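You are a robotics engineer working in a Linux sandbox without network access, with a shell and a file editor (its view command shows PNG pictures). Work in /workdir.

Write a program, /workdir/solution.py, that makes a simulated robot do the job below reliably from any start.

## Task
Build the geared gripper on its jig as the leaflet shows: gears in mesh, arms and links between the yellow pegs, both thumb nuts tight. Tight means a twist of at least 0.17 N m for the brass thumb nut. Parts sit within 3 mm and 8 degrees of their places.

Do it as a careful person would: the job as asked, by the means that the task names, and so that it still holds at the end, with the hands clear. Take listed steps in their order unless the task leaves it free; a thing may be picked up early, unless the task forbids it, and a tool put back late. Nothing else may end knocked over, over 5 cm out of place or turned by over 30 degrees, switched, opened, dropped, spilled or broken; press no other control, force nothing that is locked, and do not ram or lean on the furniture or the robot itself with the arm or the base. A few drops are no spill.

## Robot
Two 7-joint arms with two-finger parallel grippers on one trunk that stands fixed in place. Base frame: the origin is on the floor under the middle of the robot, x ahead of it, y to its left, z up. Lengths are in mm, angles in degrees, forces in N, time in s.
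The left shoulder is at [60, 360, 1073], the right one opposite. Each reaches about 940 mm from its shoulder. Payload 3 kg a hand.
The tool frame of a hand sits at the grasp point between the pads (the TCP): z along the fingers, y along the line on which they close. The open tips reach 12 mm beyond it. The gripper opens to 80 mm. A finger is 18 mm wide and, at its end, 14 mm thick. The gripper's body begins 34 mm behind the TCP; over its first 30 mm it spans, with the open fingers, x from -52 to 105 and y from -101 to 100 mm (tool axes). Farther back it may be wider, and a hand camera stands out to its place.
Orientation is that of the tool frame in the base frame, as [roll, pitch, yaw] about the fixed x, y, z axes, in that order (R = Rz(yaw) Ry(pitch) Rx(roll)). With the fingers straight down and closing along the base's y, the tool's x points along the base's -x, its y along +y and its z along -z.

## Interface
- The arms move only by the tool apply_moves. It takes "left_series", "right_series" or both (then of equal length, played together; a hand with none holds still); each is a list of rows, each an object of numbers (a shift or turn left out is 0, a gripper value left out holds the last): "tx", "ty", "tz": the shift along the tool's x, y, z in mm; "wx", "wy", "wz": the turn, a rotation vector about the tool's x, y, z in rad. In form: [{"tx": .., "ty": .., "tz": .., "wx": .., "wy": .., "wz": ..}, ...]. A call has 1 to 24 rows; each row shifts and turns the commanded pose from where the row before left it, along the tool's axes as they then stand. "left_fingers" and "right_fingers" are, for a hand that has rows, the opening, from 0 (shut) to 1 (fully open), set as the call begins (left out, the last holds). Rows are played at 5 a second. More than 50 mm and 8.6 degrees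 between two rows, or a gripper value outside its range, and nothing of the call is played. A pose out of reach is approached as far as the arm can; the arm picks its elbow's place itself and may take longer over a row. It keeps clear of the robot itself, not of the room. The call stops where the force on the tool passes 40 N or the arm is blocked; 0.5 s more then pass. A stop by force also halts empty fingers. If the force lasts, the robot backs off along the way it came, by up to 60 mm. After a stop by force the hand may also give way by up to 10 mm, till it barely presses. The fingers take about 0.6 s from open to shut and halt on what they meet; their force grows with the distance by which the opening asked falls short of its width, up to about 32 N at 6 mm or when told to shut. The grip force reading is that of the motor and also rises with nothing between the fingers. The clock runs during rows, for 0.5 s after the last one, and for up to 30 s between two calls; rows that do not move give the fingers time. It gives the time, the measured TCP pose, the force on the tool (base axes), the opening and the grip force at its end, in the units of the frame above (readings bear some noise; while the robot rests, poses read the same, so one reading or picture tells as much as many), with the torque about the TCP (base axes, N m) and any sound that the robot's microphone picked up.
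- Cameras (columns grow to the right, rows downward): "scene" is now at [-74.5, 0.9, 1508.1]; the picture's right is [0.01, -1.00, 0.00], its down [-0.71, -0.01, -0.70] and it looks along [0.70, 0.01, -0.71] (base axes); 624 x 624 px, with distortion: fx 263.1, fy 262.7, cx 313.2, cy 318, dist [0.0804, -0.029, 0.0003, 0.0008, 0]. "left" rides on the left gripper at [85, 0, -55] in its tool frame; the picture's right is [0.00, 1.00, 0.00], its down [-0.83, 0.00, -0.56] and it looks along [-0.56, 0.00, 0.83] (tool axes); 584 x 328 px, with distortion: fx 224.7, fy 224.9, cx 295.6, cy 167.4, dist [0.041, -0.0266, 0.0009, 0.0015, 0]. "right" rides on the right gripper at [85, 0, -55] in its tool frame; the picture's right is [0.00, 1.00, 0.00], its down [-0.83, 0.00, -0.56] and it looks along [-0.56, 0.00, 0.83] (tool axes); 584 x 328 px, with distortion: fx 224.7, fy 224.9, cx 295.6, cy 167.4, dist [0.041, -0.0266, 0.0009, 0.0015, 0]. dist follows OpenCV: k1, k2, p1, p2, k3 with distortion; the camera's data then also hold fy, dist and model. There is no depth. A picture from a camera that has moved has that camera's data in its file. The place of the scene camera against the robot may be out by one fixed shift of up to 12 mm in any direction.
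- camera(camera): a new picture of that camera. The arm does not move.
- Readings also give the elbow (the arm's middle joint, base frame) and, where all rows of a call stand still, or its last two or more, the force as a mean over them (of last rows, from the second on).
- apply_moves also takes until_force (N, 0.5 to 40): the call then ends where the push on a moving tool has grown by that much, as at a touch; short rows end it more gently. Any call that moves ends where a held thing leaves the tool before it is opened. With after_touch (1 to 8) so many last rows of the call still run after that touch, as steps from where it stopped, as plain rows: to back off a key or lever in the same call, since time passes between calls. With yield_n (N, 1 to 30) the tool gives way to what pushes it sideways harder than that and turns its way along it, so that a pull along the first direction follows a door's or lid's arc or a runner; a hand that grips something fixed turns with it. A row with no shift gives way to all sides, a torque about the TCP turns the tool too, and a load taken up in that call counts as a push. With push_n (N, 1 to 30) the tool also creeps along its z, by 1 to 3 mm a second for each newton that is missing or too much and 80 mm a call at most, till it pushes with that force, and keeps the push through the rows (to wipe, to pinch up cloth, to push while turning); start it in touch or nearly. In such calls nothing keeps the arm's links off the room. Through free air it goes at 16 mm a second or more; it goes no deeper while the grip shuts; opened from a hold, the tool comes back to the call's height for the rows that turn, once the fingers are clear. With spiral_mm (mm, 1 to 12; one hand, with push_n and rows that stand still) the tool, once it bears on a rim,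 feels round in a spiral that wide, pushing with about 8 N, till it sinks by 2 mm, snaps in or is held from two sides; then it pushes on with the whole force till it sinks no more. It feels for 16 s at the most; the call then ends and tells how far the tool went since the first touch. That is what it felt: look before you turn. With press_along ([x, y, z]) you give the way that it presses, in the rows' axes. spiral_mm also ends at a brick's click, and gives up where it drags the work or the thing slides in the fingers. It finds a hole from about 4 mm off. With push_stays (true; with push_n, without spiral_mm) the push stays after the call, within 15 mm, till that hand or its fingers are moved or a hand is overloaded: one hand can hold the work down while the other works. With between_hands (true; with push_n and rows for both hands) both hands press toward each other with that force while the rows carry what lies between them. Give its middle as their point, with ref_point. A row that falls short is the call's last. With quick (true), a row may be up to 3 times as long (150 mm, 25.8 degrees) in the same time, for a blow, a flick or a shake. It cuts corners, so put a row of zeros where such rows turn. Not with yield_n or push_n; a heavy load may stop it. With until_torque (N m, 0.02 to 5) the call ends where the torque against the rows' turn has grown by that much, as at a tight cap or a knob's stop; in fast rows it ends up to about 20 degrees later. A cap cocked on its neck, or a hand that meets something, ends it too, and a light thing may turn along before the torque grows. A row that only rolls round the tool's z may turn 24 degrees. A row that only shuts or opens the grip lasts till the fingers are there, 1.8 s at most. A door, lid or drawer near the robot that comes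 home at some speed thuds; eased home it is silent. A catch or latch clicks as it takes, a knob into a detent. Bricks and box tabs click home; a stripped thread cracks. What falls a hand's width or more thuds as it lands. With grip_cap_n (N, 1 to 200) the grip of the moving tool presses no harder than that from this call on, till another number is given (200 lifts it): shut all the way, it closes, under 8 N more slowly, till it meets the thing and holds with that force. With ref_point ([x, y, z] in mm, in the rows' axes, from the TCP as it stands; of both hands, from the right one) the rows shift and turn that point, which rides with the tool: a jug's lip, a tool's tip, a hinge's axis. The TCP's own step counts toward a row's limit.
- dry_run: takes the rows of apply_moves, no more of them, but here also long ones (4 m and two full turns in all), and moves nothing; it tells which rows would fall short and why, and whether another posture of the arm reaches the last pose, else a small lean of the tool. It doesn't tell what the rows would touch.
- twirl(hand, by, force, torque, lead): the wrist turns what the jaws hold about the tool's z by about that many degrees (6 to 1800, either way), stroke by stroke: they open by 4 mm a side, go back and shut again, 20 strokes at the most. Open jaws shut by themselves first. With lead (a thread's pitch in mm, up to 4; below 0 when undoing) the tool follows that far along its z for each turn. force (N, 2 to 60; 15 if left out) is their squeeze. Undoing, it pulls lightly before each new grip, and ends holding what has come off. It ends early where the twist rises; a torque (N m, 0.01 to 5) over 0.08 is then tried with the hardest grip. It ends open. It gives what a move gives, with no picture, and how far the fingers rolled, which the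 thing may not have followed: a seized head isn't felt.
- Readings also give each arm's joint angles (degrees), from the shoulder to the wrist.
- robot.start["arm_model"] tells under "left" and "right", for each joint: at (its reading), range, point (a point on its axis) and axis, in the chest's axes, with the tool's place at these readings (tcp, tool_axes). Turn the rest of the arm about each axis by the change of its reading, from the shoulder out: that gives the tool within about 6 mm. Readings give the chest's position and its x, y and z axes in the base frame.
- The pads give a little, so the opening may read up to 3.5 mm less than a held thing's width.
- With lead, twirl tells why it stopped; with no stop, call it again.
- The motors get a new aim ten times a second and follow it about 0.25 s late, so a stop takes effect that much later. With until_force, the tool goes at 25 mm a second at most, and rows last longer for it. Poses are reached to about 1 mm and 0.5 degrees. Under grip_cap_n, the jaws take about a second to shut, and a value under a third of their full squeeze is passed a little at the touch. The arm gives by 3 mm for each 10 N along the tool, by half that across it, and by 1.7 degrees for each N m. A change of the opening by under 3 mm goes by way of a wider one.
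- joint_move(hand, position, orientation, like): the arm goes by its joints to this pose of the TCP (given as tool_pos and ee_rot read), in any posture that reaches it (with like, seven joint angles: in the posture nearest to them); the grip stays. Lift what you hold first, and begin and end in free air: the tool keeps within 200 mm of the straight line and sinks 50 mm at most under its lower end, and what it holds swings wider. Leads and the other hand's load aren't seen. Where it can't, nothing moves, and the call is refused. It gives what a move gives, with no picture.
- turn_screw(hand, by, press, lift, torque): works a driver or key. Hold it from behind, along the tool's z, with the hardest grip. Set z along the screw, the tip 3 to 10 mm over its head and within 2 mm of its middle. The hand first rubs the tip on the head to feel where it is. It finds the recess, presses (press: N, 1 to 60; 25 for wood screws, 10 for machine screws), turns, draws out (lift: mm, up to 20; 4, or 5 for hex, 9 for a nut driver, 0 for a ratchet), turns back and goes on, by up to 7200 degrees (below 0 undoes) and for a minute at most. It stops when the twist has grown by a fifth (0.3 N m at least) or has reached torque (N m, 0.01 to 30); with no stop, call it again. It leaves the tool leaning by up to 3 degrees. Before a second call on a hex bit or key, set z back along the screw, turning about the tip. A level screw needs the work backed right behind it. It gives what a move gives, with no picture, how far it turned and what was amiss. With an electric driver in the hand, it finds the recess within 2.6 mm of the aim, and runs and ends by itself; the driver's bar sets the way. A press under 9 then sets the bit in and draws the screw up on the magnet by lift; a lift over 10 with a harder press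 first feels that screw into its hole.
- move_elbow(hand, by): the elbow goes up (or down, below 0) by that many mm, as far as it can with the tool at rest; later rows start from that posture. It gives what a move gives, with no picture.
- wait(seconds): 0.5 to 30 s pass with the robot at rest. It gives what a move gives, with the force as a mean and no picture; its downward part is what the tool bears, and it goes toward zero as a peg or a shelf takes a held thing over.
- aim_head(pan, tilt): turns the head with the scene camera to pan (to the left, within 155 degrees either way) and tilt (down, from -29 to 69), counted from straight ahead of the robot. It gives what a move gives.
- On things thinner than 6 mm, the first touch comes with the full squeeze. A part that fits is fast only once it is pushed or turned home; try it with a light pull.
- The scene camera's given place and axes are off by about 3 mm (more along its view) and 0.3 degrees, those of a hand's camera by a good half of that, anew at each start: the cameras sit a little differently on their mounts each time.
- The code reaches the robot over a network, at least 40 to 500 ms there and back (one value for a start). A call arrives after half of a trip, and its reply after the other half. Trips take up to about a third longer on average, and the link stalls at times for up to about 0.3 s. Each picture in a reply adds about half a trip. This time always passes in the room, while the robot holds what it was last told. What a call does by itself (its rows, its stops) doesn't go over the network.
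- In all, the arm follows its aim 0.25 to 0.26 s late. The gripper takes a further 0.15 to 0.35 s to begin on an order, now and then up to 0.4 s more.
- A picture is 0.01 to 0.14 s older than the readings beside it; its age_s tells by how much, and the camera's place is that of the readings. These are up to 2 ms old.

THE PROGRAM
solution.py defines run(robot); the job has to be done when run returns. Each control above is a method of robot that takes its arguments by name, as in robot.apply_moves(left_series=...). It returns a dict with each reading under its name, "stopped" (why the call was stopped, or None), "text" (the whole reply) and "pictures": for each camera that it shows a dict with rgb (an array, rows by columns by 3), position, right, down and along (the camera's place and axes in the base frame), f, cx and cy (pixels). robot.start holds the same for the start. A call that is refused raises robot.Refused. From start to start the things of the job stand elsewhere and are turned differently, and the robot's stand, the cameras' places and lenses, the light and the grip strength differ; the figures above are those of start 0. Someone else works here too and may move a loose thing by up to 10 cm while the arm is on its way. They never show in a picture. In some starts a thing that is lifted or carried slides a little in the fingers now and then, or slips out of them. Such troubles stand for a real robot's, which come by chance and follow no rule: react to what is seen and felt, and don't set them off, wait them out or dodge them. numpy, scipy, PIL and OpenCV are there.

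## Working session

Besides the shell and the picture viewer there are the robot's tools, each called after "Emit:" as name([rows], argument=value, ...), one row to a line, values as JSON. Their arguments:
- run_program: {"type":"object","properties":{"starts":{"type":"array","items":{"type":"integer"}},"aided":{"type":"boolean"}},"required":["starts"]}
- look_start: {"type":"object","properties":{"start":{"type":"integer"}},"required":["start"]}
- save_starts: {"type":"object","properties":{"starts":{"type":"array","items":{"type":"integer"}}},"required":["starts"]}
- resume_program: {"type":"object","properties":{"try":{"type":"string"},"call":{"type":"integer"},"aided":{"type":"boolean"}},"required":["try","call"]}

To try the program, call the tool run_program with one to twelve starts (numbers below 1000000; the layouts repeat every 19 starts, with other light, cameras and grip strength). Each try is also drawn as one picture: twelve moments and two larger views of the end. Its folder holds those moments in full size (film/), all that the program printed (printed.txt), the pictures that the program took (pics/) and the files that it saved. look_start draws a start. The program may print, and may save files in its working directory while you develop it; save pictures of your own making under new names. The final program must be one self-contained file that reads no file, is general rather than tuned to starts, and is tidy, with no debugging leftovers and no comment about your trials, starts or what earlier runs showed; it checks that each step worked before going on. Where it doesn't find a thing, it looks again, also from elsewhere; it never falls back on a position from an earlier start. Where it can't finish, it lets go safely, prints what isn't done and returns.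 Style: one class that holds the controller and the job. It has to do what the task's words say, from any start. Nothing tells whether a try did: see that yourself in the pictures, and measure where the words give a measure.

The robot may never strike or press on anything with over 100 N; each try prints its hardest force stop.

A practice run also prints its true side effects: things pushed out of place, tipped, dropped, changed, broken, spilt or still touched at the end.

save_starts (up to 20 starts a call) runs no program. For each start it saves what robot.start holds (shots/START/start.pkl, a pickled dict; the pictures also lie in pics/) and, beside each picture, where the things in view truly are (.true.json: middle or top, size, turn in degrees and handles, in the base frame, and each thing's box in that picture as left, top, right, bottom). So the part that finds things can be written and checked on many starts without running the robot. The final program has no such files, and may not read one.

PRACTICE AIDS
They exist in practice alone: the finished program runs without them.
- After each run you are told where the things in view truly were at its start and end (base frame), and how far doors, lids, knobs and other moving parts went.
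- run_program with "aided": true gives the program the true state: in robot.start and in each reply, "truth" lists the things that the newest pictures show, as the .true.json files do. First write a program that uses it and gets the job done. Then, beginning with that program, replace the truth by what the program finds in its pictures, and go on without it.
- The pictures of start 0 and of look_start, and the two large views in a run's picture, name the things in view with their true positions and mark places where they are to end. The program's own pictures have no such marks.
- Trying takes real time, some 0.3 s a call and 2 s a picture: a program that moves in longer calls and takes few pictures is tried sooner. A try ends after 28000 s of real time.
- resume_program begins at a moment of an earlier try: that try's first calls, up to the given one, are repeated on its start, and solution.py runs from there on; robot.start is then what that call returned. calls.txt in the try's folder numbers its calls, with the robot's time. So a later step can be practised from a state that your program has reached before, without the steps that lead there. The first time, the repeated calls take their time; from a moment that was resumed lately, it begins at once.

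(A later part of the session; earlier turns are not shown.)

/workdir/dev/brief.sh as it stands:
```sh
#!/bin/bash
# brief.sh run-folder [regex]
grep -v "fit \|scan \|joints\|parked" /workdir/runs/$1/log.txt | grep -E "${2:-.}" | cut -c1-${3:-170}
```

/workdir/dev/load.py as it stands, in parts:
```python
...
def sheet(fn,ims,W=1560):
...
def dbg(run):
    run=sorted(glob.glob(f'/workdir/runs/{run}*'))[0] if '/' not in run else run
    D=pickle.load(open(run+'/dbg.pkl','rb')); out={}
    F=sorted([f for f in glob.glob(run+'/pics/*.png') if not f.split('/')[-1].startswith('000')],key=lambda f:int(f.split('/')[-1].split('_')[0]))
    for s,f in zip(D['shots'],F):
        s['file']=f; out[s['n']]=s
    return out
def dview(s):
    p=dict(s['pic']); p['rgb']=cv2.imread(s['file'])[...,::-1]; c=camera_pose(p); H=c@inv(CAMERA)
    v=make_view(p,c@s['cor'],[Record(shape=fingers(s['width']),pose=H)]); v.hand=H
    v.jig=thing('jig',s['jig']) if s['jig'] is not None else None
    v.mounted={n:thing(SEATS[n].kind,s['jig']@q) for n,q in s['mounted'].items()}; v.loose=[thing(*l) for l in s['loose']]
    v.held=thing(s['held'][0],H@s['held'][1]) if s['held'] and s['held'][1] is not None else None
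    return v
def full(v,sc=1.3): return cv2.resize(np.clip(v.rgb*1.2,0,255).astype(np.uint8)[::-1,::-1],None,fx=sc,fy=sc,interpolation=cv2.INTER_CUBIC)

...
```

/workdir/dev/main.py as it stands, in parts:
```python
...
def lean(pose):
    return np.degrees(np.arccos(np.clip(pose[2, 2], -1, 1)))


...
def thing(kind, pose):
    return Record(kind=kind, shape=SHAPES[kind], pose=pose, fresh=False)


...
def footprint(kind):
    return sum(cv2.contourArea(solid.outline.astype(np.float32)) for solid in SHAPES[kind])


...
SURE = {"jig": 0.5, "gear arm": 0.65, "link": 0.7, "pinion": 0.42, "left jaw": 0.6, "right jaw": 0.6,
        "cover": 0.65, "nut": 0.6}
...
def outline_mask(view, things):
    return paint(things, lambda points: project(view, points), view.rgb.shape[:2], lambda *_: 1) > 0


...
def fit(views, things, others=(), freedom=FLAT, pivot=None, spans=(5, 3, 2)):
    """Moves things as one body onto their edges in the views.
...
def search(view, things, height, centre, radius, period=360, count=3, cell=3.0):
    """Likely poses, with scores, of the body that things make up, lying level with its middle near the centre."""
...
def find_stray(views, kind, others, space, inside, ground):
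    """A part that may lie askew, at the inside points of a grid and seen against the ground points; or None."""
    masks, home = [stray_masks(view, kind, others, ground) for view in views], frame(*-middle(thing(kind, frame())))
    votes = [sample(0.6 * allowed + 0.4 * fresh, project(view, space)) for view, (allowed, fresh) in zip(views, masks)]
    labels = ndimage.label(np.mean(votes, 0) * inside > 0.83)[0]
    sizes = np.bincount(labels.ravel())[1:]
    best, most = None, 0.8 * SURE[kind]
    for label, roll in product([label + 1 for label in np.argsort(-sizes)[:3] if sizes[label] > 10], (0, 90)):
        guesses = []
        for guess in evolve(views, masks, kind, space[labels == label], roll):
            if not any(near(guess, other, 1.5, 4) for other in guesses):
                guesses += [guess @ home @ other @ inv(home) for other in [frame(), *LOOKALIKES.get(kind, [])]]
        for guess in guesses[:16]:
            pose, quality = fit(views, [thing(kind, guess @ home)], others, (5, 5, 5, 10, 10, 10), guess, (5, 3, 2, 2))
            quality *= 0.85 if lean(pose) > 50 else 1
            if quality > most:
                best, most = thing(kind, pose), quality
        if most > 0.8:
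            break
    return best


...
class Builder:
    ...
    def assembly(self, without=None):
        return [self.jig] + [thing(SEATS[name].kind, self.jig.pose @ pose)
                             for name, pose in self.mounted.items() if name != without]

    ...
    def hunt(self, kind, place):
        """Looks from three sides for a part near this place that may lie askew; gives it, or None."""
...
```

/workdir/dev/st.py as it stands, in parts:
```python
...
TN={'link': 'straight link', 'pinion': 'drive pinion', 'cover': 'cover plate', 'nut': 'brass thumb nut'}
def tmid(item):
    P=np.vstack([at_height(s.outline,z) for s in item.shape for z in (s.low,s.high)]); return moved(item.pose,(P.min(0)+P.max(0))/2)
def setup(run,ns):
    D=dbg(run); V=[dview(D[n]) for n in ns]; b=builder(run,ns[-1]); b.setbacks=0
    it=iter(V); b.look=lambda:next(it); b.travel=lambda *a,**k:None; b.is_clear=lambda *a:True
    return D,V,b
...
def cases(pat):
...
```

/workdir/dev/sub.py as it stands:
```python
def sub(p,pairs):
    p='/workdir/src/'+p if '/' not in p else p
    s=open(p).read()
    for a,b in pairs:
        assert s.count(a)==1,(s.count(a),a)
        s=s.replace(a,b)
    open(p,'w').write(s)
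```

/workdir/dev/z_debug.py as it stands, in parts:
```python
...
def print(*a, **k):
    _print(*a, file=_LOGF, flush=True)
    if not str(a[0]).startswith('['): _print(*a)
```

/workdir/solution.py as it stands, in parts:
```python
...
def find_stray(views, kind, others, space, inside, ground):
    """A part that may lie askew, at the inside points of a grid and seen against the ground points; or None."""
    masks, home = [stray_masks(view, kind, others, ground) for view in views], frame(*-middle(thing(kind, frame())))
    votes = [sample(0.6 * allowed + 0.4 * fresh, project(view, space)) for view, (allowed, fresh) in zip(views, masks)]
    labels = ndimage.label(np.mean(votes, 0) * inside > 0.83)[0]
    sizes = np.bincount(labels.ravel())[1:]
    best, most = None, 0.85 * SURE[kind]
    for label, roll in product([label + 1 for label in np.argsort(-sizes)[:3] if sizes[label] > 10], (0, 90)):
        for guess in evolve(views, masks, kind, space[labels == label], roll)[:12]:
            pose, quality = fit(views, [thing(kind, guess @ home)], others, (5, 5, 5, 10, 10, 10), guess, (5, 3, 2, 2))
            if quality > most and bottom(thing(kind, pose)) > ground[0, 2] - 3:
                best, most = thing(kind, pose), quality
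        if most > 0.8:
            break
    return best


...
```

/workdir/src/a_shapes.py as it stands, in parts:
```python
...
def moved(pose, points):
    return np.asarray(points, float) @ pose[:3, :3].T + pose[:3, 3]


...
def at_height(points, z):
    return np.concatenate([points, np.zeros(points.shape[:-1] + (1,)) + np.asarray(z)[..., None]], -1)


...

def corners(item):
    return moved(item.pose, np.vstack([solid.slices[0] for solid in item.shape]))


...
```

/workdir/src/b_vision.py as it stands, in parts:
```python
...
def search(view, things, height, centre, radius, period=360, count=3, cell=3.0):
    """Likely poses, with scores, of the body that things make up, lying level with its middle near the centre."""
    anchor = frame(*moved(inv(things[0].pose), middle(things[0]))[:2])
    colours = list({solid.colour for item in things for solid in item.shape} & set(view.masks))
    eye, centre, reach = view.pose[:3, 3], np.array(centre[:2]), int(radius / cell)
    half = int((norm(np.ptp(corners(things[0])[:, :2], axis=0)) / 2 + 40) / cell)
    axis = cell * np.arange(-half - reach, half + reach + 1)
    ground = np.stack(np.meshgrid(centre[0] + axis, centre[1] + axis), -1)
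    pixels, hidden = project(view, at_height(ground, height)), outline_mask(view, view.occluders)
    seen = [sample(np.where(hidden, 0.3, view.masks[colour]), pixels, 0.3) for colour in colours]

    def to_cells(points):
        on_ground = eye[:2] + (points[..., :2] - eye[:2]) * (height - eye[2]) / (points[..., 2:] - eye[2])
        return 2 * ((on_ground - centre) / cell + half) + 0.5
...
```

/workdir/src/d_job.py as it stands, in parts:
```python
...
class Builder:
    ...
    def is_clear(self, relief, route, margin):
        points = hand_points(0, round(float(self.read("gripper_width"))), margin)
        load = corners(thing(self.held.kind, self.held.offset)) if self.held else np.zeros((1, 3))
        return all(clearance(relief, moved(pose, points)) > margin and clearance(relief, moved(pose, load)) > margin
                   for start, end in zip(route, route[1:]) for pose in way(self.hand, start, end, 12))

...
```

```bash
cd /workdir/dev; dev=1; ./brief.sh 023_start16 . 200 | sed -n '/#588/,/#640/p' | head -24; cat > e.py <<'E'
from sub import sub
sub('b_vision.py',[
("    best, most = None, 0.8 * SURE[kind]\n","    best, most = None, 0.85 * SURE[kind]\n"),
("""            quality *= 0.85 if lean(pose) > 50 else 1
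            if quality > most:
                best, most = thing(kind, pose), quality
""","""            quality *= 0.9 if lean(pose) > 50 else 1
            if quality > most and np.mean([fresh[outline_mask(view, [thing(kind, pose)])].sum()
                                           for view, (_, fresh) in zip(views, masks)]) > 0.3 * footprint(kind):
                best, most = thing(kind, pose), quality
"""),
])
E
python e.py; cat > t3.py <<'E'
from st import *
import main
def one(a):
    run,ns,kind,spot=a; D,V,b=setup(run,ns); keep={}
    _s=main.stray_masks
    def sm(v,*a): keep[id(v)]=r=_s(v,*a); return r
    main.stray_masks=sm
    part=b.hunt(kind,np.array(spot)); main.stray_masks=_s
    T=[t for n in ns for t in D[n]['truth'] or [] if t['name']==TN.get(kind,kind)]
    t=min(T,key=lambda t:norm(np.array(t['centre'][:2])-(spot[:2] if part is None else tmid(part)[:2])),default=dict(centre=None,yaw=0,tilt=0))
    if part is None: return f'{run} {ns[-1]} {kind} none {t["centre"],t["tilt"]}'
    sh=np.mean([keep[id(v)][1][outline_mask(v,[part])].sum() for v in V])/footprint(kind)
    return f'{run} {ns[-1]} {kind} err {norm(tmid(part)-t["centre"]):.0f} lean {lean(part.pose):.0f}/{t["tilt"]} q {fit(V,[part],b.assembly()+b.loose,spans=[2])[1]:.2f} fresh {sh:.2f}'
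C=[c for p in ('021','022','023',) for c in cases(p) if not re.search('start11 [3-9]|start16 [23]|start14 [4-9]|start16 1...',f'{c[0]} {c[1][-1]} {c[2]}')]
for s in Pool(2).imap(one,C): print(s,flush=True)
E
time python t3.py
```

```text
[1046.1 #588] HUNTED cover [612.35, -56.03, 782.45, 149.34, -4.68, 5.13] [614. -56. 786.] [([614.0, -56.0, 786.0], 60.0, 7)]
[1060.3 #591] grip left cover grasp [-36.0, 0.0, 13.5, 0.0, 0.0, 0.0] at [644.77, -73.85, 792.92, 149.34, -4.68, 5.13] open 71.2
[1067.9 #597] held cover 57.8 [34.96, -0.45, -14.05, -0.41, 0.02, -0.29] ref [35.02, -0.45, -13.98, -0.41, -0.55, -0.29]
[1067.9 #597] put down
[1077.0 #603]    reply TOUCH [] [611.3, 58.2, 760.3] F [0.2, 0.3, -1.7] T [-0.04, 0.01, 0.01]
[1079.1 #603] release [610.82, 58.34, 759.67, -149.4, 0.1, 0.5] F [ 0.2  0.3 -1.7] w 57.8
[1081.4 #605] plan cover cover left grasp [-22.0, 0.0, 14.5, 0.0, 0.0, 0.0] at [599.59, 51.9, 754.57, -149.81, 0.0, 0.0] cost 5.1 open 65.2 direct
[1083.6 #608] HUNT cover [581.0, 41.0, 744.0]
[1097.9 #616] HUNTED cover [580.2, 39.7, 745.22, -149.33, 0.0, 10.21] [581.  41. 749.] [([581.0, 41.0, 749.0], 121.0, 10)]
[1111.5 #618] grip left cover grasp [-36.0, 0.0, 8.36, 0.0, 0.0, 0.0] at [611.12, 58.14, 753.57, -149.33, 0.0, 0.21] open 69.7
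[1119.0 #624] held cover 58.2 [35.91, -0.04, -9.49, -0.0, 0.38, -0.22] ref [35.89, -0.04, -7.09, -0.0, 0.93, -0.22]
[1119.0 #624] put down
[1132.0 #630] release [610.42, 59.24, 757.17, -150.1, 4.8, -0.2] F [ 0.1 -0.2  1.5] w 58.2
[1134.3 #632] plan cover cover left grasp [-22.0, 0.0, 14.5, 0.0, 0.0, 0.0] at [599.12, 52.83, 754.57, -150.1, 0.0, 0.0] cost 5.1 open 65.2 direct
[1135.7 #634] plan cover cover left grasp [-22.0, 0.0, 14.5, 0.0, 0.0, 0.0] at [598.82, 51.76, 754.57, -151.27, 0.0, 0.0] cost 5.0 open 65.2 direct
[1145.7 #641] held cover 58.2 [22.02, -0.03, -14.73, 0.0, -0.05, -0.11] ref [22.05, -0.03, -14.44, 0.0, -0.35, -0.11]
[1152.2 #644] hold same [22.02, -0.03, -14.73, 0.0, -0.05, -0.11] [([632.0, -61.0, 806.0], -90.0, 0)]
[1157.9 #649] over cover err [-0.33  0.46] lift 0.0 open 71.2
[1167.2 #651] release [608.72, -59.76, 780.97, 0.1, 0.0, 0.2] F [-0.6 -0.1 -0.4] w 58.2
[1170.4 #655] verified cover [-0.63, 0.36, 0.0, 0.19, 0.0, 0.0]
[1170.4 #655] plan front nut nut left grasp [0.0, 0.0, 19.5, 0.0, 0.0, 0.0] at [677.41, 143.15, 759.57, -15.48, 0.0, 0.0] cost 1.0 open 37.0 direct
[1173.2 #657] plan front nut nut left grasp [0.0, 0.0, 19.5, 0.0, 0.0, 0.0] at [677.32, 143.06, 759.57, -15.76, 0.0, 0.0] cost 0.0 open 37.0 direct
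[1183.1 #664] held nut 23.7 [-0.4, -0.3, -19.6, -0.0, -0.16, 0.14] ref [-0.26, -0.3, -19.6, -0.0, -0.86, 0.14]
[1188.2 #667] DROP front nut
021_start0 283 nut err 1 lean 17/20 q 0.96 fresh 1.21
021_start0 320 nut err 1 lean 18/20 q 0.97 fresh 1.18
021_start15 183 nut err 1 lean 2/0 q 0.77 fresh 1.35
021_start17 315 nut err 1 lean 13/13 q 1.00 fresh 1.48
021_start17 338 nut err 1 lean 11/13 q 0.99 fresh 1.57
021_start3 174 nut err 0 lean 13/14 q 0.97 fresh 1.55
021_start3 229 right jaw err 1 lean 0/0 q 0.91 fresh 1.71
021_start3 251 left jaw none ([755.0, -105.0, 778.0], 37)
021_start3 288 link err 1 lean 44/44 q 0.84 fresh 0.85
021_start3 310 nut none ([670.0, -10.0, 767.0], 40)
021_start6 191 nut err 1 lean 0/0 q 0.94 fresh 0.31
022_start0 87 gear arm err 1 lean 10/11 q 0.83 fresh 1.51
022_start10 85 gear arm err 1 lean 0/0 q 0.96 fresh 1.22
022_start10 157 gear arm err 1 lean 4/4 q 0.95 fresh 1.66
022_start10 221 pinion err 1 lean 1/0 q 0.91 fresh 1.44
022_start10 286 link err 9 lean 9/120 q 0.62 fresh 1.09
022_start10 306 link none ([754.0, -68.0, 764.0], 90)
022_start3 85 gear arm err 1 lean 0/0 q 0.98 fresh 1.45
022_start3 154 gear arm err 1 lean 1/1 q 0.93 fresh 1.85
022_start3 228 pinion err 1 lean 1/0 q 0.81 fresh 0.89
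022_start3 269 pinion err 1 lean 1/0 q 0.82 fresh 1.51
022_start3 317 link err 0 lean 1/0 q 0.98 fresh 1.09
022_start3 402 link err 0 lean 1/1 q 0.99 fresh 1.12
022_start3 465 left jaw err 1 lean 91/90 q 0.70 fresh 1.77
022_start6 86 gear arm err 1 lean 0/0 q 0.92 fresh 1.33
022_start6 155 gear arm err 1 lean 15/15 q 0.91 fresh 1.29
022_start6 237 pinion err 1 lean 0/0 q 0.90 fresh 1.29
022_start6 287 link err 1 lean 30/32 q 0.93 fresh 0.92
022_start6 406 link err 2 lean 3/0 q 0.96 fresh 1.23
022_start6 473 left jaw err 0 lean 12/13 q 0.72 fresh 1.88
022_start6 553 right jaw err 1 lean 91/91 q 0.74 fresh 1.67
023_start1 261 right jaw err 2 lean 39/37 q 0.86 fresh 1.54
023_start1 329 cover err 1 lean 6/6 q 0.81 fresh 1.31
023_start1 414 cover err 1 lean 29/29 q 0.72 fresh 0.88
023_start11 254 right jaw err 1 lean 89/90 q 0.79 fresh 1.48
023_start11 277 right jaw err 1 lean 90/90 q 0.86 fresh 1.37
023_start14 235 right jaw err 0 lean 0/0 q 0.94 fresh 1.49
023_start14 318 cover err 1 lean 1/1 q 0.96 fresh 1.26
023_start14 358 cover err 1 lean 13/14 q 0.89 fresh 1.65
023_start16 439 right jaw err 1 lean 94/90 q 0.71 fresh 1.55
023_start16 463 right jaw err 1 lean 2/0 q 0.97 fresh 1.40
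023_start16 513 cover err 1 lean 14/14 q 0.94 fresh 1.10
023_start16 588 cover err 1 lean 7/7 q 0.91 fresh 1.09
023_start16 616 cover err 1 lean 10/10 q 0.99 fresh 1.27
023_start16 678 nut none ([750.0, 156.0, 747.0], 0)
023_start16 825 nut none ([652.0, -60.0, 782.0], 0)
023_start5 276 right jaw err 1 lean 16/16 q 0.94 fresh 2.13
023_start5 359 cover err 1 lean 10/10 q 0.91 fresh 1.17
023_start5 435 cover err 1 lean 16/17 q 0.96 fresh 1.32
023_start5 504 nut err 2 lean 1/1 q 0.84 fresh 1.71
023_start5 650 nut err 1 lean 11/11 q 0.97 fresh 1.51
023_start8 257 right jaw none ([666.0, -21.0, 777.0], 118)
023_start8 287 right jaw err 10 lean 129/147 q 0.49 fresh 0.73
023_start8 303 right jaw none ([665.0, -17.0, 774.0], 152)
real	5m9.472s
user	7m53.551s
sys	1m49.558s
```

```bash
cd /workdir/dev; cat > e.py <<'E'
from sub import sub
sub('b_vision.py',[("> 0.3 * footprint(kind):","> 0.2 * footprint(kind):"),
("corners(things[0])","rim(things[0])")])
sub('a_shapes.py',[("""def corners(item):
    return moved(item.pose, np.vstack([solid.slices[0] for solid in item.shape]))
""","""def rim(item):
    return moved(item.pose, np.vstack([at_height(solid.points, solid.low) for solid in item.shape]))
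""")])
E
python e.py; sed -i 's/corners(/rim(/g' ../src/d_job.py; grep -n "corners" ../src/*.py *.py | grep -v "^main"; ./sc.sh sc3.py
```

```text
../src/a_shapes.py:85:def disc(x, y, radius, corners=24):
../src/a_shapes.py:86:    return polar(radius, np.arange(corners) * 360 / corners) + (x, y)
e.py:3:("corners(things[0])","rim(things[0])")])
e.py:4:sub('a_shapes.py',[("""def corners(item):
1734 solution.py
```

Emit:
run_program(starts=[1,11,14,18,21,23], aided=true)

```text
start 1: the program ran to its end; ended at 1123 s after 545 calls; force stops 0; side effects: none; picture: runs/024_start1/film.png
truly, at the start (base frame, mm): gear arm middle [585.0, 188.0, 750.0], turned -170.0 degrees; straight link middle [561.0, -62.0, 750.0], turned 4.0 degrees; left jaw middle [712.0, -104.0, 751.0], turned -69.0 degrees; gear arm middle [597.0, 295.0, 750.0], turned 12.0 degrees; straight link middle [599.0, -142.0, 750.0], turned 83.0 degrees; right jaw middle [693.0, -213.0, 751.0], turned -86.0 degrees; drive pinion middle [622.0, -76.0, 753.0], turned 180.0 degrees; cover plate middle [722.0, 169.0, 744.0], turned -85.0 degrees; brass thumb nut middle [686.0, 283.0, 747.0], turned 177.0 degrees; brass thumb nut middle [746.0, 268.0, 747.0], turned -153.0 degrees; ink pad middle [600.0, -400.0, 808.0], turned -90.0 degrees; rubber stamp middle [760.0, -390.0, 839.0], turned -90.0 degrees; gripper jig middle [667.0, 40.0, 762.0], turned -90.0 degrees; gripper leaflet middle [838.0, 40.0, 889.0], turned -90.0 degrees; blue lead middle [603.0, 445.0, 743.0]; blue plug middle [692.0, 419.0, 746.0], turned -90.0 degrees
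truly, at the end (base frame, mm): gear arm middle [643.0, 68.0, 768.0], turned 37.0 degrees; straight link middle [684.0, 63.0, 768.0], turned 39.0 degrees; left jaw middle [706.0, 75.0, 777.0], turned -88.0 degrees; gear arm middle [643.0, 11.0, 768.0], turned -36.0 degrees; straight link middle [684.0, 18.0, 768.0], turned -36.0 degrees; right jaw middle [705.0, 7.0, 777.0], turned -90.0 degrees; drive pinion middle [598.0, 20.0, 771.0], turned 179.0 degrees; cover plate middle [609.0, 118.0, 755.0], turned -90.0 degrees; brass thumb nut middle [686.0, 283.0, 747.0], turned 177.0 degrees; brass thumb nut middle [746.0, 268.0, 747.0], turned -153.0 degrees; ink pad middle [600.0, -400.0, 808.0], turned -90.0 degrees; test card middle [580.0, -570.0, 800.0], turned -85.0 degrees; blue lead middle [603.0, 445.0, 743.0]; red lead middle [604.0, 575.0, 743.0]; blue plug middle [692.0, 471.0, 746.0], turned -90.0 degrees; blue plug middle [692.0, 419.0, 746.0], turned -90.0 degrees
dropped right jaw
dropped cover
dropped cover
the fingers shut to 19.1 mm on the cover
no hand has room to take the cover from where it fell
no hand has room to take the cover from where it fell
no hand has room to take the cover from where it fell
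no hand has room to take the cover from where it fell
done 7

start 11: the program ran to its end; ended at 804 s after 434 calls; force stops 0; side effects: none; picture: runs/024_start11/film.png
truly, at the start (base frame, mm): gear arm middle [649.0, 134.0, 750.0], turned 4.0 degrees; straight link middle [644.0, -122.0, 750.0], turned -49.0 degrees; left jaw middle [750.0, -151.0, 751.0], turned -61.0 degrees; gear arm middle [648.0, 225.0, 750.0], turned 21.0 degrees; straight link middle [649.0, -229.0, 750.0], turned 170.0 degrees; right jaw middle [747.0, -257.0, 751.0], turned -16.0 degrees; drive pinion middle [582.0, -50.0, 753.0], turned 52.0 degrees; cover plate middle [762.0, 105.0, 744.0], turned -92.0 degrees; brass thumb nut middle [774.0, 183.0, 747.0], turned -174.0 degrees; brass thumb nut middle [738.0, 285.0, 747.0], turned 167.0 degrees; ink pad middle [650.0, -450.0, 808.0], turned -90.0 degrees; blue plug middle [742.0, 369.0, 746.0], turned -90.0 degrees; blue lead middle [653.0, 395.0, 743.0]; blue plug middle [742.0, 421.0, 746.0], turned -90.0 degrees; rubber stamp middle [810.0, -440.0, 839.0], turned -90.0 degrees; gripper leaflet middle [888.0, -10.0, 889.0], turned -90.0 degrees
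truly, at the end (base frame, mm): gear arm middle [694.0, -39.0, 768.0], turned -37.0 degrees; straight link middle [734.0, 13.0, 768.0], turned 38.0 degrees; left jaw middle [755.0, 25.0, 777.0], turned -91.0 degrees; gear arm middle [694.0, 19.0, 768.0], turned 39.0 degrees; straight link middle [734.0, -33.0, 768.0], turned -37.0 degrees; right jaw middle [756.0, -45.0, 777.0], turned -91.0 degrees; drive pinion middle [648.0, -31.0, 771.0], turned 89.0 degrees; cover plate middle [657.0, 73.0, 754.0], turned -90.0 degrees; brass thumb nut middle [774.0, 183.0, 747.0], turned -174.0 degrees; brass thumb nut middle [738.0, 285.0, 747.0], turned 167.0 degrees; ink pad middle [650.0, -450.0, 808.0], turned -90.0 degrees; test card middle [630.0, -620.0, 800.0], turned -85.0 degrees; red lead middle [654.0, 525.0, 743.0]; blue lead middle [653.0, 395.0, 743.0]; red plug middle [740.0, 499.0, 746.0], turned -90.0 degrees; blue plug middle [742.0, 421.0, 746.0], turned -90.0 degrees
dropped right jaw
dropped cover
dropped cover
no hand has room to take the cover from where it fell
no hand has room to take the cover from where it fell
no hand has room to take the cover from where it fell
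no hand has room to take the cover from where it fell
no hand has room to take the cover from where it fell
done 7

start 14: the program ran to its end; ended at 575 s after 312 calls; force stops 0; side effects: none; picture: runs/024_start14/film.png
truly, at the start (base frame, mm): gear arm middle [668.0, 67.0, 750.0], turned 38.0 degrees; straight link middle [623.0, -191.0, 750.0], turned -1.0 degrees; left jaw middle [720.0, -225.0, 751.0], turned -93.0 degrees; gear arm middle [595.0, 157.0, 750.0], turned -5.0 degrees; straight link middle [591.0, -225.0, 750.0], turned -4.0 degrees; right jaw middle [710.0, -314.0, 751.0], turned -150.0 degrees; drive pinion middle [557.0, -294.0, 753.0], turned 13.0 degrees; cover plate middle [634.0, 248.0, 744.0], turned 72.0 degrees; brass thumb nut middle [752.0, 53.0, 747.0], turned -169.0 degrees; brass thumb nut middle [723.0, 208.0, 747.0], turned 148.0 degrees; ink pad middle [600.0, -500.0, 808.0], turned -90.0 degrees; blue lead middle [603.0, 345.0, 743.0]; blue plug middle [692.0, 319.0, 746.0], turned -90.0 degrees; gripper jig middle [667.0, -60.0, 762.0], turned -90.0 degrees; rubber stamp middle [760.0, -490.0, 839.0], turned -90.0 degrees; blue plug middle [692.0, 371.0, 746.0], turned -90.0 degrees
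truly, at the end (base frame, mm): gear arm middle [643.0, -88.0, 768.0], turned -37.0 degrees; straight link middle [684.0, -37.0, 768.0], turned 38.0 degrees; left jaw middle [705.0, -26.0, 777.0], turned -90.0 degrees; gear arm middle [643.0, -31.0, 768.0], turned 38.0 degrees; straight link middle [683.0, -83.0, 768.0], turned -39.0 degrees; right jaw middle [681.0, -136.0, 748.0], turned -180.0 degrees; drive pinion middle [598.0, -80.0, 771.0], turned 45.0 degrees; cover plate middle [634.0, 248.0, 744.0], turned 72.0 degrees; brass thumb nut middle [752.0, 53.0, 747.0], turned -169.0 degrees; brass thumb nut middle [723.0, 208.0, 747.0], turned 148.0 degrees; ink pad middle [600.0, -500.0, 808.0], turned -90.0 degrees; red lead middle [604.0, 475.0, 743.0]; test card middle [580.0, -670.0, 800.0], turned -85.0 degrees; blue lead middle [603.0, 345.0, 743.0]; red plug middle [690.0, 449.0, 746.0], turned -90.0 degrees; red plug middle [690.0, 501.0, 746.0], turned -90.0 degrees
dropped right jaw
no hand has room to take the right jaw from where it fell
no hand has room to take the right jaw from where it fell
no hand has room to take the right jaw from where it fell
no hand has room to take the right jaw from where it fell
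no hand has room to take the right jaw from where it fell
no hand has room to take the right jaw from where it fell
done 6

start 18: the program ran to its end; ended at 740 s after 419 calls; force stops 0; side effects: none; picture: runs/024_start18/film.png
truly, at the start (base frame, mm): gear arm middle [558.0, 111.0, 750.0], turned 94.0 degrees; straight link middle [560.0, -115.0, 750.0], turned -21.0 degrees; left jaw middle [720.0, -203.0, 751.0], turned 53.0 degrees; gear arm middle [583.0, 223.0, 750.0], turned -5.0 degrees; straight link middle [560.0, -183.0, 750.0], turned 38.0 degrees; right jaw middle [603.0, -269.0, 751.0], turned 41.0 degrees; drive pinion middle [529.0, -17.0, 753.0], turned 33.0 degrees; cover plate middle [726.0, 126.0, 744.0], turned -90.0 degrees; brass thumb nut middle [684.0, 216.0, 747.0], turned 148.0 degrees; brass thumb nut middle [773.0, 233.0, 747.0], turned -106.0 degrees; blue lead middle [603.0, 395.0, 743.0]; ink pad middle [600.0, -450.0, 808.0], turned -90.0 degrees; rubber stamp middle [760.0, -440.0, 839.0], turned -90.0 degrees; blue plug middle [692.0, 369.0, 746.0], turned -90.0 degrees; blue plug middle [692.0, 421.0, 746.0], turned -90.0 degrees; gripper leaflet middle [838.0, -10.0, 889.0], turned -90.0 degrees
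truly, at the end (base frame, mm): gear arm middle [643.0, 18.0, 768.0], turned 37.0 degrees; straight link middle [683.0, 12.0, 768.0], turned 38.0 degrees; left jaw middle [705.0, 23.0, 777.0], turned -89.0 degrees; gear arm middle [643.0, -39.0, 768.0], turned -38.0 degrees; straight link middle [683.0, -33.0, 768.0], turned -38.0 degrees; right jaw middle [704.0, -44.0, 777.0], turned -90.0 degrees; drive pinion middle [598.0, -30.0, 771.0], turned 45.0 degrees; cover plate middle [666.0, 75.0, 754.0], turned -87.0 degrees; brass thumb nut middle [684.0, 216.0, 747.0], turned 148.0 degrees; brass thumb nut middle [773.0, 233.0, 747.0], turned -106.0 degrees; ink pad middle [600.0, -450.0, 808.0], turned -90.0 degrees; test card middle [580.0, -620.0, 800.0], turned -85.0 degrees; red lead middle [604.0, 525.0, 743.0]; blue lead middle [603.0, 395.0, 743.0]; red plug middle [690.0, 499.0, 746.0], turned -90.0 degrees; blue plug middle [692.0, 421.0, 746.0], turned -90.0 degrees
dropped right jaw
dropped cover
no hand has room to take the cover from where it fell
no hand has room to take the cover from where it fell
no hand has room to take the cover from where it fell
no hand has room to take the cover from where it fell
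no hand has room to take the cover from where it fell
no hand has room to take the cover from where it fell
done 7

start 21: the program ran to its end; ended at 8512 s after 3643 calls; force stops 0; side effects: none; picture: runs/024_start21/film.png
truly, at the start (base frame, mm): gear arm middle [589.0, 175.0, 750.0], turned 64.0 degrees; straight link middle [671.0, -126.0, 750.0], turned -179.0 degrees; left jaw middle [724.0, -65.0, 751.0], turned -91.0 degrees; gear arm middle [575.0, 298.0, 750.0], turned -37.0 degrees; straight link middle [584.0, -84.0, 750.0], turned 1.0 degrees; right jaw middle [639.0, -194.0, 751.0], turned -73.0 degrees; drive pinion middle [741.0, -185.0, 753.0], turned 110.0 degrees; cover plate middle [701.0, 171.0, 744.0], turned -89.0 degrees; brass thumb nut middle [707.0, 240.0, 747.0], turned 179.0 degrees; brass thumb nut middle [752.0, 275.0, 747.0], turned 177.0 degrees; ink pad middle [600.0, -400.0, 808.0], turned -90.0 degrees; rubber stamp middle [760.0, -390.0, 839.0], turned -90.0 degrees; gripper jig middle [667.0, 40.0, 762.0], turned -90.0 degrees; gripper leaflet middle [838.0, 40.0, 889.0], turned -90.0 degrees; blue lead middle [603.0, 445.0, 743.0]; blue plug middle [692.0, 419.0, 746.0], turned -90.0 degrees
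truly, at the end (base frame, mm): gear arm middle [643.0, 68.0, 768.0], turned 37.0 degrees; straight link middle [684.0, 17.0, 768.0], turned -38.0 degrees; left jaw middle [706.0, 74.0, 777.0], turned -89.0 degrees; gear arm middle [643.0, 11.0, 768.0], turned -37.0 degrees; straight link middle [684.0, 62.0, 768.0], turned 37.0 degrees; right jaw middle [576.0, 130.0, 750.0], turned 60.0 degrees; drive pinion middle [598.0, 20.0, 771.0], turned 91.0 degrees; cover plate middle [701.0, 171.0, 744.0], turned -89.0 degrees; brass thumb nut middle [707.0, 240.0, 747.0], turned 179.0 degrees; brass thumb nut middle [752.0, 275.0, 747.0], turned 177.0 degrees; ink pad middle [600.0, -400.0, 808.0], turned -90.0 degrees; test card middle [580.0, -570.0, 800.0], turned -85.0 degrees; blue lead middle [603.0, 445.0, 743.0]; red lead middle [604.0, 575.0, 743.0]; blue plug middle [692.0, 471.0, 746.0], turned -90.0 degrees; blue plug middle [692.0, 419.0, 746.0], turned -90.0 degrees
dropped right jaw
no right jaw is to be seen
the right jaw slipped out of the fingers
the right jaw slipped out of the fingers
the right jaw slipped out of the fingers
no right jaw is to be seen
the right jaw slipped out of the fingers
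done 6

start 23: the program ran to its end; ended at 1027 s after 548 calls; force stops 0; side effects: none; picture: runs/024_start23/film.png
truly, at the start (base frame, mm): gear arm middle [687.0, 232.0, 750.0], turned 151.0 degrees; straight link middle [721.0, 0.0, 750.0], turned 4.0 degrees; left jaw middle [804.0, -57.0, 751.0], turned 79.0 degrees; gear arm middle [730.0, 354.0, 750.0], turned 27.0 degrees; straight link middle [683.0, -69.0, 750.0], turned 5.0 degrees; right jaw middle [809.0, -158.0, 751.0], turned 52.0 degrees; drive pinion middle [703.0, -152.0, 753.0], turned -170.0 degrees; cover plate middle [801.0, 204.0, 744.0], turned -88.0 degrees; brass thumb nut middle [805.0, 284.0, 747.0], turned -137.0 degrees; brass thumb nut middle [887.0, 354.0, 747.0], turned -162.0 degrees; ink pad middle [700.0, -350.0, 808.0], turned -90.0 degrees; gripper jig middle [767.0, 90.0, 762.0], turned -90.0 degrees; test card middle [680.0, -520.0, 800.0], turned -85.0 degrees; rubber stamp middle [860.0, -340.0, 839.0], turned -90.0 degrees; blue lead middle [703.0, 495.0, 743.0]; blue plug middle [792.0, 469.0, 746.0], turned -90.0 degrees
truly, at the end (base frame, mm): gear arm middle [743.0, 61.0, 768.0], turned -38.0 degrees; straight link middle [783.0, 67.0, 768.0], turned -38.0 degrees; left jaw middle [804.0, 125.0, 777.0], turned -88.0 degrees; gear arm middle [743.0, 119.0, 768.0], turned 38.0 degrees; straight link middle [783.0, 113.0, 768.0], turned 38.0 degrees; right jaw middle [804.0, 56.0, 777.0], turned -90.0 degrees; drive pinion middle [698.0, 70.0, 771.0], turned 88.0 degrees; cover plate middle [656.0, 40.0, 754.0], turned -164.0 degrees; brass thumb nut middle [805.0, 284.0, 747.0], turned -137.0 degrees; brass thumb nut middle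 [887.0, 354.0, 747.0], turned -162.0 degrees; test card middle [680.0, -520.0, 800.0], turned -85.0 degrees; ink pad middle [700.0, -350.0, 808.0], turned -90.0 degrees; blue lead middle [703.0, 495.0, 743.0]; red lead middle [704.0, 625.0, 743.0]; blue plug middle [792.0, 469.0, 746.0], turned -90.0 degrees
the left jaw slipped out of the fingers
dropped right jaw
the cover slipped out of the fingers
dropped cover
the fingers shut to 7.6 mm on the cover
no hand has room to take the cover from where it fell
no hand has room to take the cover from where it fell
no hand has room to take the cover from where it fell
no hand has room to take the cover from where it fell
done 7
```

```bash
cd /workdir; for s in 1 14 21 23; do echo == $s; dev/brief.sh 024_start$s 'HUNTED|grip |DROP|fingers|sight|put down' 190 | awk '!s[$(NF-1) $NF $4]++' | head -14; done; cd dev; cat > t3.py <<'E'
from st import *
ims=[]
for s in (1,11,14,18,23):
    r=f'024_start{s}'; D=dbg(r); n=cases(r)[-1]; n=[c for c in cases(r) if c[0]==r][-1][1]; ims+=[full(dview(D[k]),0.88) for k in n]
sheet('/tmp/b.png',ims)
E
python t3.py
```

```text
== 1
[ 427.4 #232] put down
[ 467.7 #253] DROP right jaw
[ 485.3 #265] HUNTED right jaw [678.62, -21.72, 780.61, 71.93, 30.18, 91.72] [695.  14. 773.] [([702.0, 13.0, 773.0], -109.0, 91)]
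[ 504.4 #267] grip right right jaw grasp [-2.28, 8.96, 3.96, 33.05, 0.0, -90.0] at [683.4, -20.68, 789.4, 70.99, -2.86, 1.49] open 20.0
[ 545.5 #289] HUNTED right jaw [532.75, 60.72, 748.19, 63.81, 20.48, 89.89] [554.  95. 747.] [([560.0, 93.0, 748.0], -116.0, 90)]
[ 607.0 #314] HUNTED right jaw [535.99, 59.58, 747.96, 65.89, 20.37, 89.74] [556.  94. 747.] [([562.0, 92.0, 748.0], -114.0, 90)]
[ 668.7 #339] HUNTED right jaw [535.23, 64.68, 748.12, 54.91, 20.52, 90.09] [561.  95. 747.] [([568.0, 92.0, 748.0], -125.0, 90)]
[ 737.9 #365] HUNTED right jaw [637.8, -68.96, 739.66, 137.06, -0.48, -2.55] [601. -53. 743.] [([601.0, -53.0, 751.0], 47.0, 0)]
[ 821.9 #405] DROP cover
[ 839.3 #416] HUNTED cover [624.58, 114.53, 754.84, 54.96, 12.71, -11.67] [624. 115. 759.] [([625.0, 115.0, 760.0], -32.0, 17)]
[ 850.6 #418] grip left cover grasp [30.67, -0.2, 15.62, 0.0, -15.0, 0.0] at [641.27, 143.49, 763.05, 57.97, -1.99, -11.39] open 71.2
[ 951.6 #474] HUNTED cover [600.69, 116.86, 750.82, -0.06, 0.05, -22.57] [600. 118. 755.] [([601.0, 118.0, 755.0], -90.0, 23)]
[ 962.6 #476] grip left cover grasp [-36.0, -0.0, 3.44, 0.0, 0.0, 0.0] at [564.69, 115.48, 754.64, -0.06, 0.05, -2.57] open 72.2
the fingers shut to 19.1 mm on the cover
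== 14
[ 339.9 #221] DROP right jaw
[ 355.9 #232] HUNTED right jaw [640.1, -130.67, 748.41, -12.87, 20.6, 89.65] [ 678. -143.  748.] [([676.0, -151.0, 748.0], 167.0, 90)]
[ 394.7 #246] HUNTED right jaw [640.91, -125.27, 748.73, -0.42, 20.68, 87.93] [ 681. -129.  748.] [([681.0, -136.0, 748.0], -180.0, 90)]
== 21
[ 431.9 #236] put down
[ 470.2 #257] DROP right jaw
[ 487.7 #269] HUNTED right jaw [680.36, -22.43, 775.24, 58.86, -17.15, -99.82] [700.  13. 773.] [([694.0, 18.0, 772.0], -124.0, 90)]
[ 521.7 #271] grip right right jaw grasp [19.97, -3.23, 3.79, 18.05, 0.0, 90.0] at [686.17, -4.52, 783.55, 55.83, 0.66, -9.38] open 12.0
[ 563.2 #293] HUNTED right jaw [542.9, -35.16, 746.45, -22.76, -24.46, -88.66] [581. -47. 750.] [([584.0, -40.0, 750.0], 158.0, 90)]
[ 593.5 #296] grip right right jaw grasp [5.33, -6.68, 4.0, -161.95, 0.0, -90.0] at [546.28, -32.41, 754.82, 157.66, 6.41, -1.23] open 20.0
[ 633.3 #318] HUNTED right jaw [573.82, 132.96, 746.31, -116.3, -23.72, -87.34] [560.  95. 749.] [([567.0, 92.0, 750.0], 65.0, 90)]
[ 652.8 #321] grip right right jaw grasp [5.33, -6.68, 4.0, -161.95, 0.0, -90.0] at [576.18, 129.43, 754.73, 64.53, 5.69, -2.44] open 16.0
[ 756.8 #368] HUNTED right jaw [573.26, 132.96, 746.45, -116.34, -23.7, -88.31] [560.  95. 750.] [([566.0, 93.0, 750.0], 64.0, 90)]
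[ 817.6 #393] HUNTED right jaw [571.45, 133.17, 746.41, -113.69, -23.9, -90.0] [559.  95. 749.] [([566.0, 92.0, 750.0], 67.0, 90)]
[1015.6 #471] grip right right jaw grasp [5.33, -6.68, 4.0, -161.95, 0.0, -90.0] at [576.58, 128.39, 754.57, 63.65, 5.83, -1.91] open 16.0
[1023.6 #477] put down
[1054.7 #493] HUNTED right jaw [570.44, 133.46, 746.27, -114.39, -23.98, -89.6] [558.  96. 749.] [([564.0, 93.0, 750.0], 66.0, 90)]
[1088.8 #496] grip right right jaw grasp [5.33, -6.68, 4.0, -161.95, 0.0, -90.0] at [573.16, 129.87, 754.56, 65.73, 5.93, -0.37] open 20.0
== 23
[ 157.8 #97] put down
the left jaw slipped out of the fingers
[ 483.1 #276] HUNTED left jaw [845.96, -81.46, 739.64, 171.9, 0.38, 0.2] [811. -63. 743.] [([811.0, -62.0, 751.0], 82.0, 0)]
[ 643.7 #360] DROP right jaw
[ 663.1 #371] HUNTED right jaw [790.58, 36.85, 762.81, 127.43, 7.4, 47.93] [762.  64. 770.] [([767.0, 67.0, 776.0], 30.0, 49)]
[ 696.0 #373] grip left right jaw grasp [71.94, 34.04, 22.7, -90.0, -30.0, 0.0] at [739.32, 94.01, 793.69, 35.05, 17.77, -7.77] open 33.8
the cover slipped out of the fingers
[ 822.2 #453] HUNTED cover [634.04, 3.37, 739.38, -92.55, -0.02, 0.33] [634.   4. 743.] [([635.0, 4.0, 744.0], 177.0, 0)]
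[ 849.3 #466] DROP cover
[ 865.6 #477] HUNTED cover [656.72, 35.5, 749.85, -77.94, -0.1, 20.0] [655.  36. 754.] [([656.0, 36.0, 754.0], -168.0, 20)]
[ 879.2 #479] grip left cover grasp [34.0, 0.0, 3.38, 0.0, 0.0, 0.0] at [665.37, 2.59, 753.57, -77.94, -0.1, -0.0] open 72.2
the fingers shut to 7.6 mm on the cover
[ 904.5 #496] HUNTED cover [663.47, 40.59, 768.9, -77.22, 0.11, 89.52] [659.  41. 769.] [([660.0, 40.0, 769.0], -179.0, 90)]
[ 943.0 #510] HUNTED cover [657.24, 39.85, 750.14, -74.2, -0.23, 21.32] [656.  40. 754.] [([656.0, 40.0, 754.0], -164.0, 21)]
```

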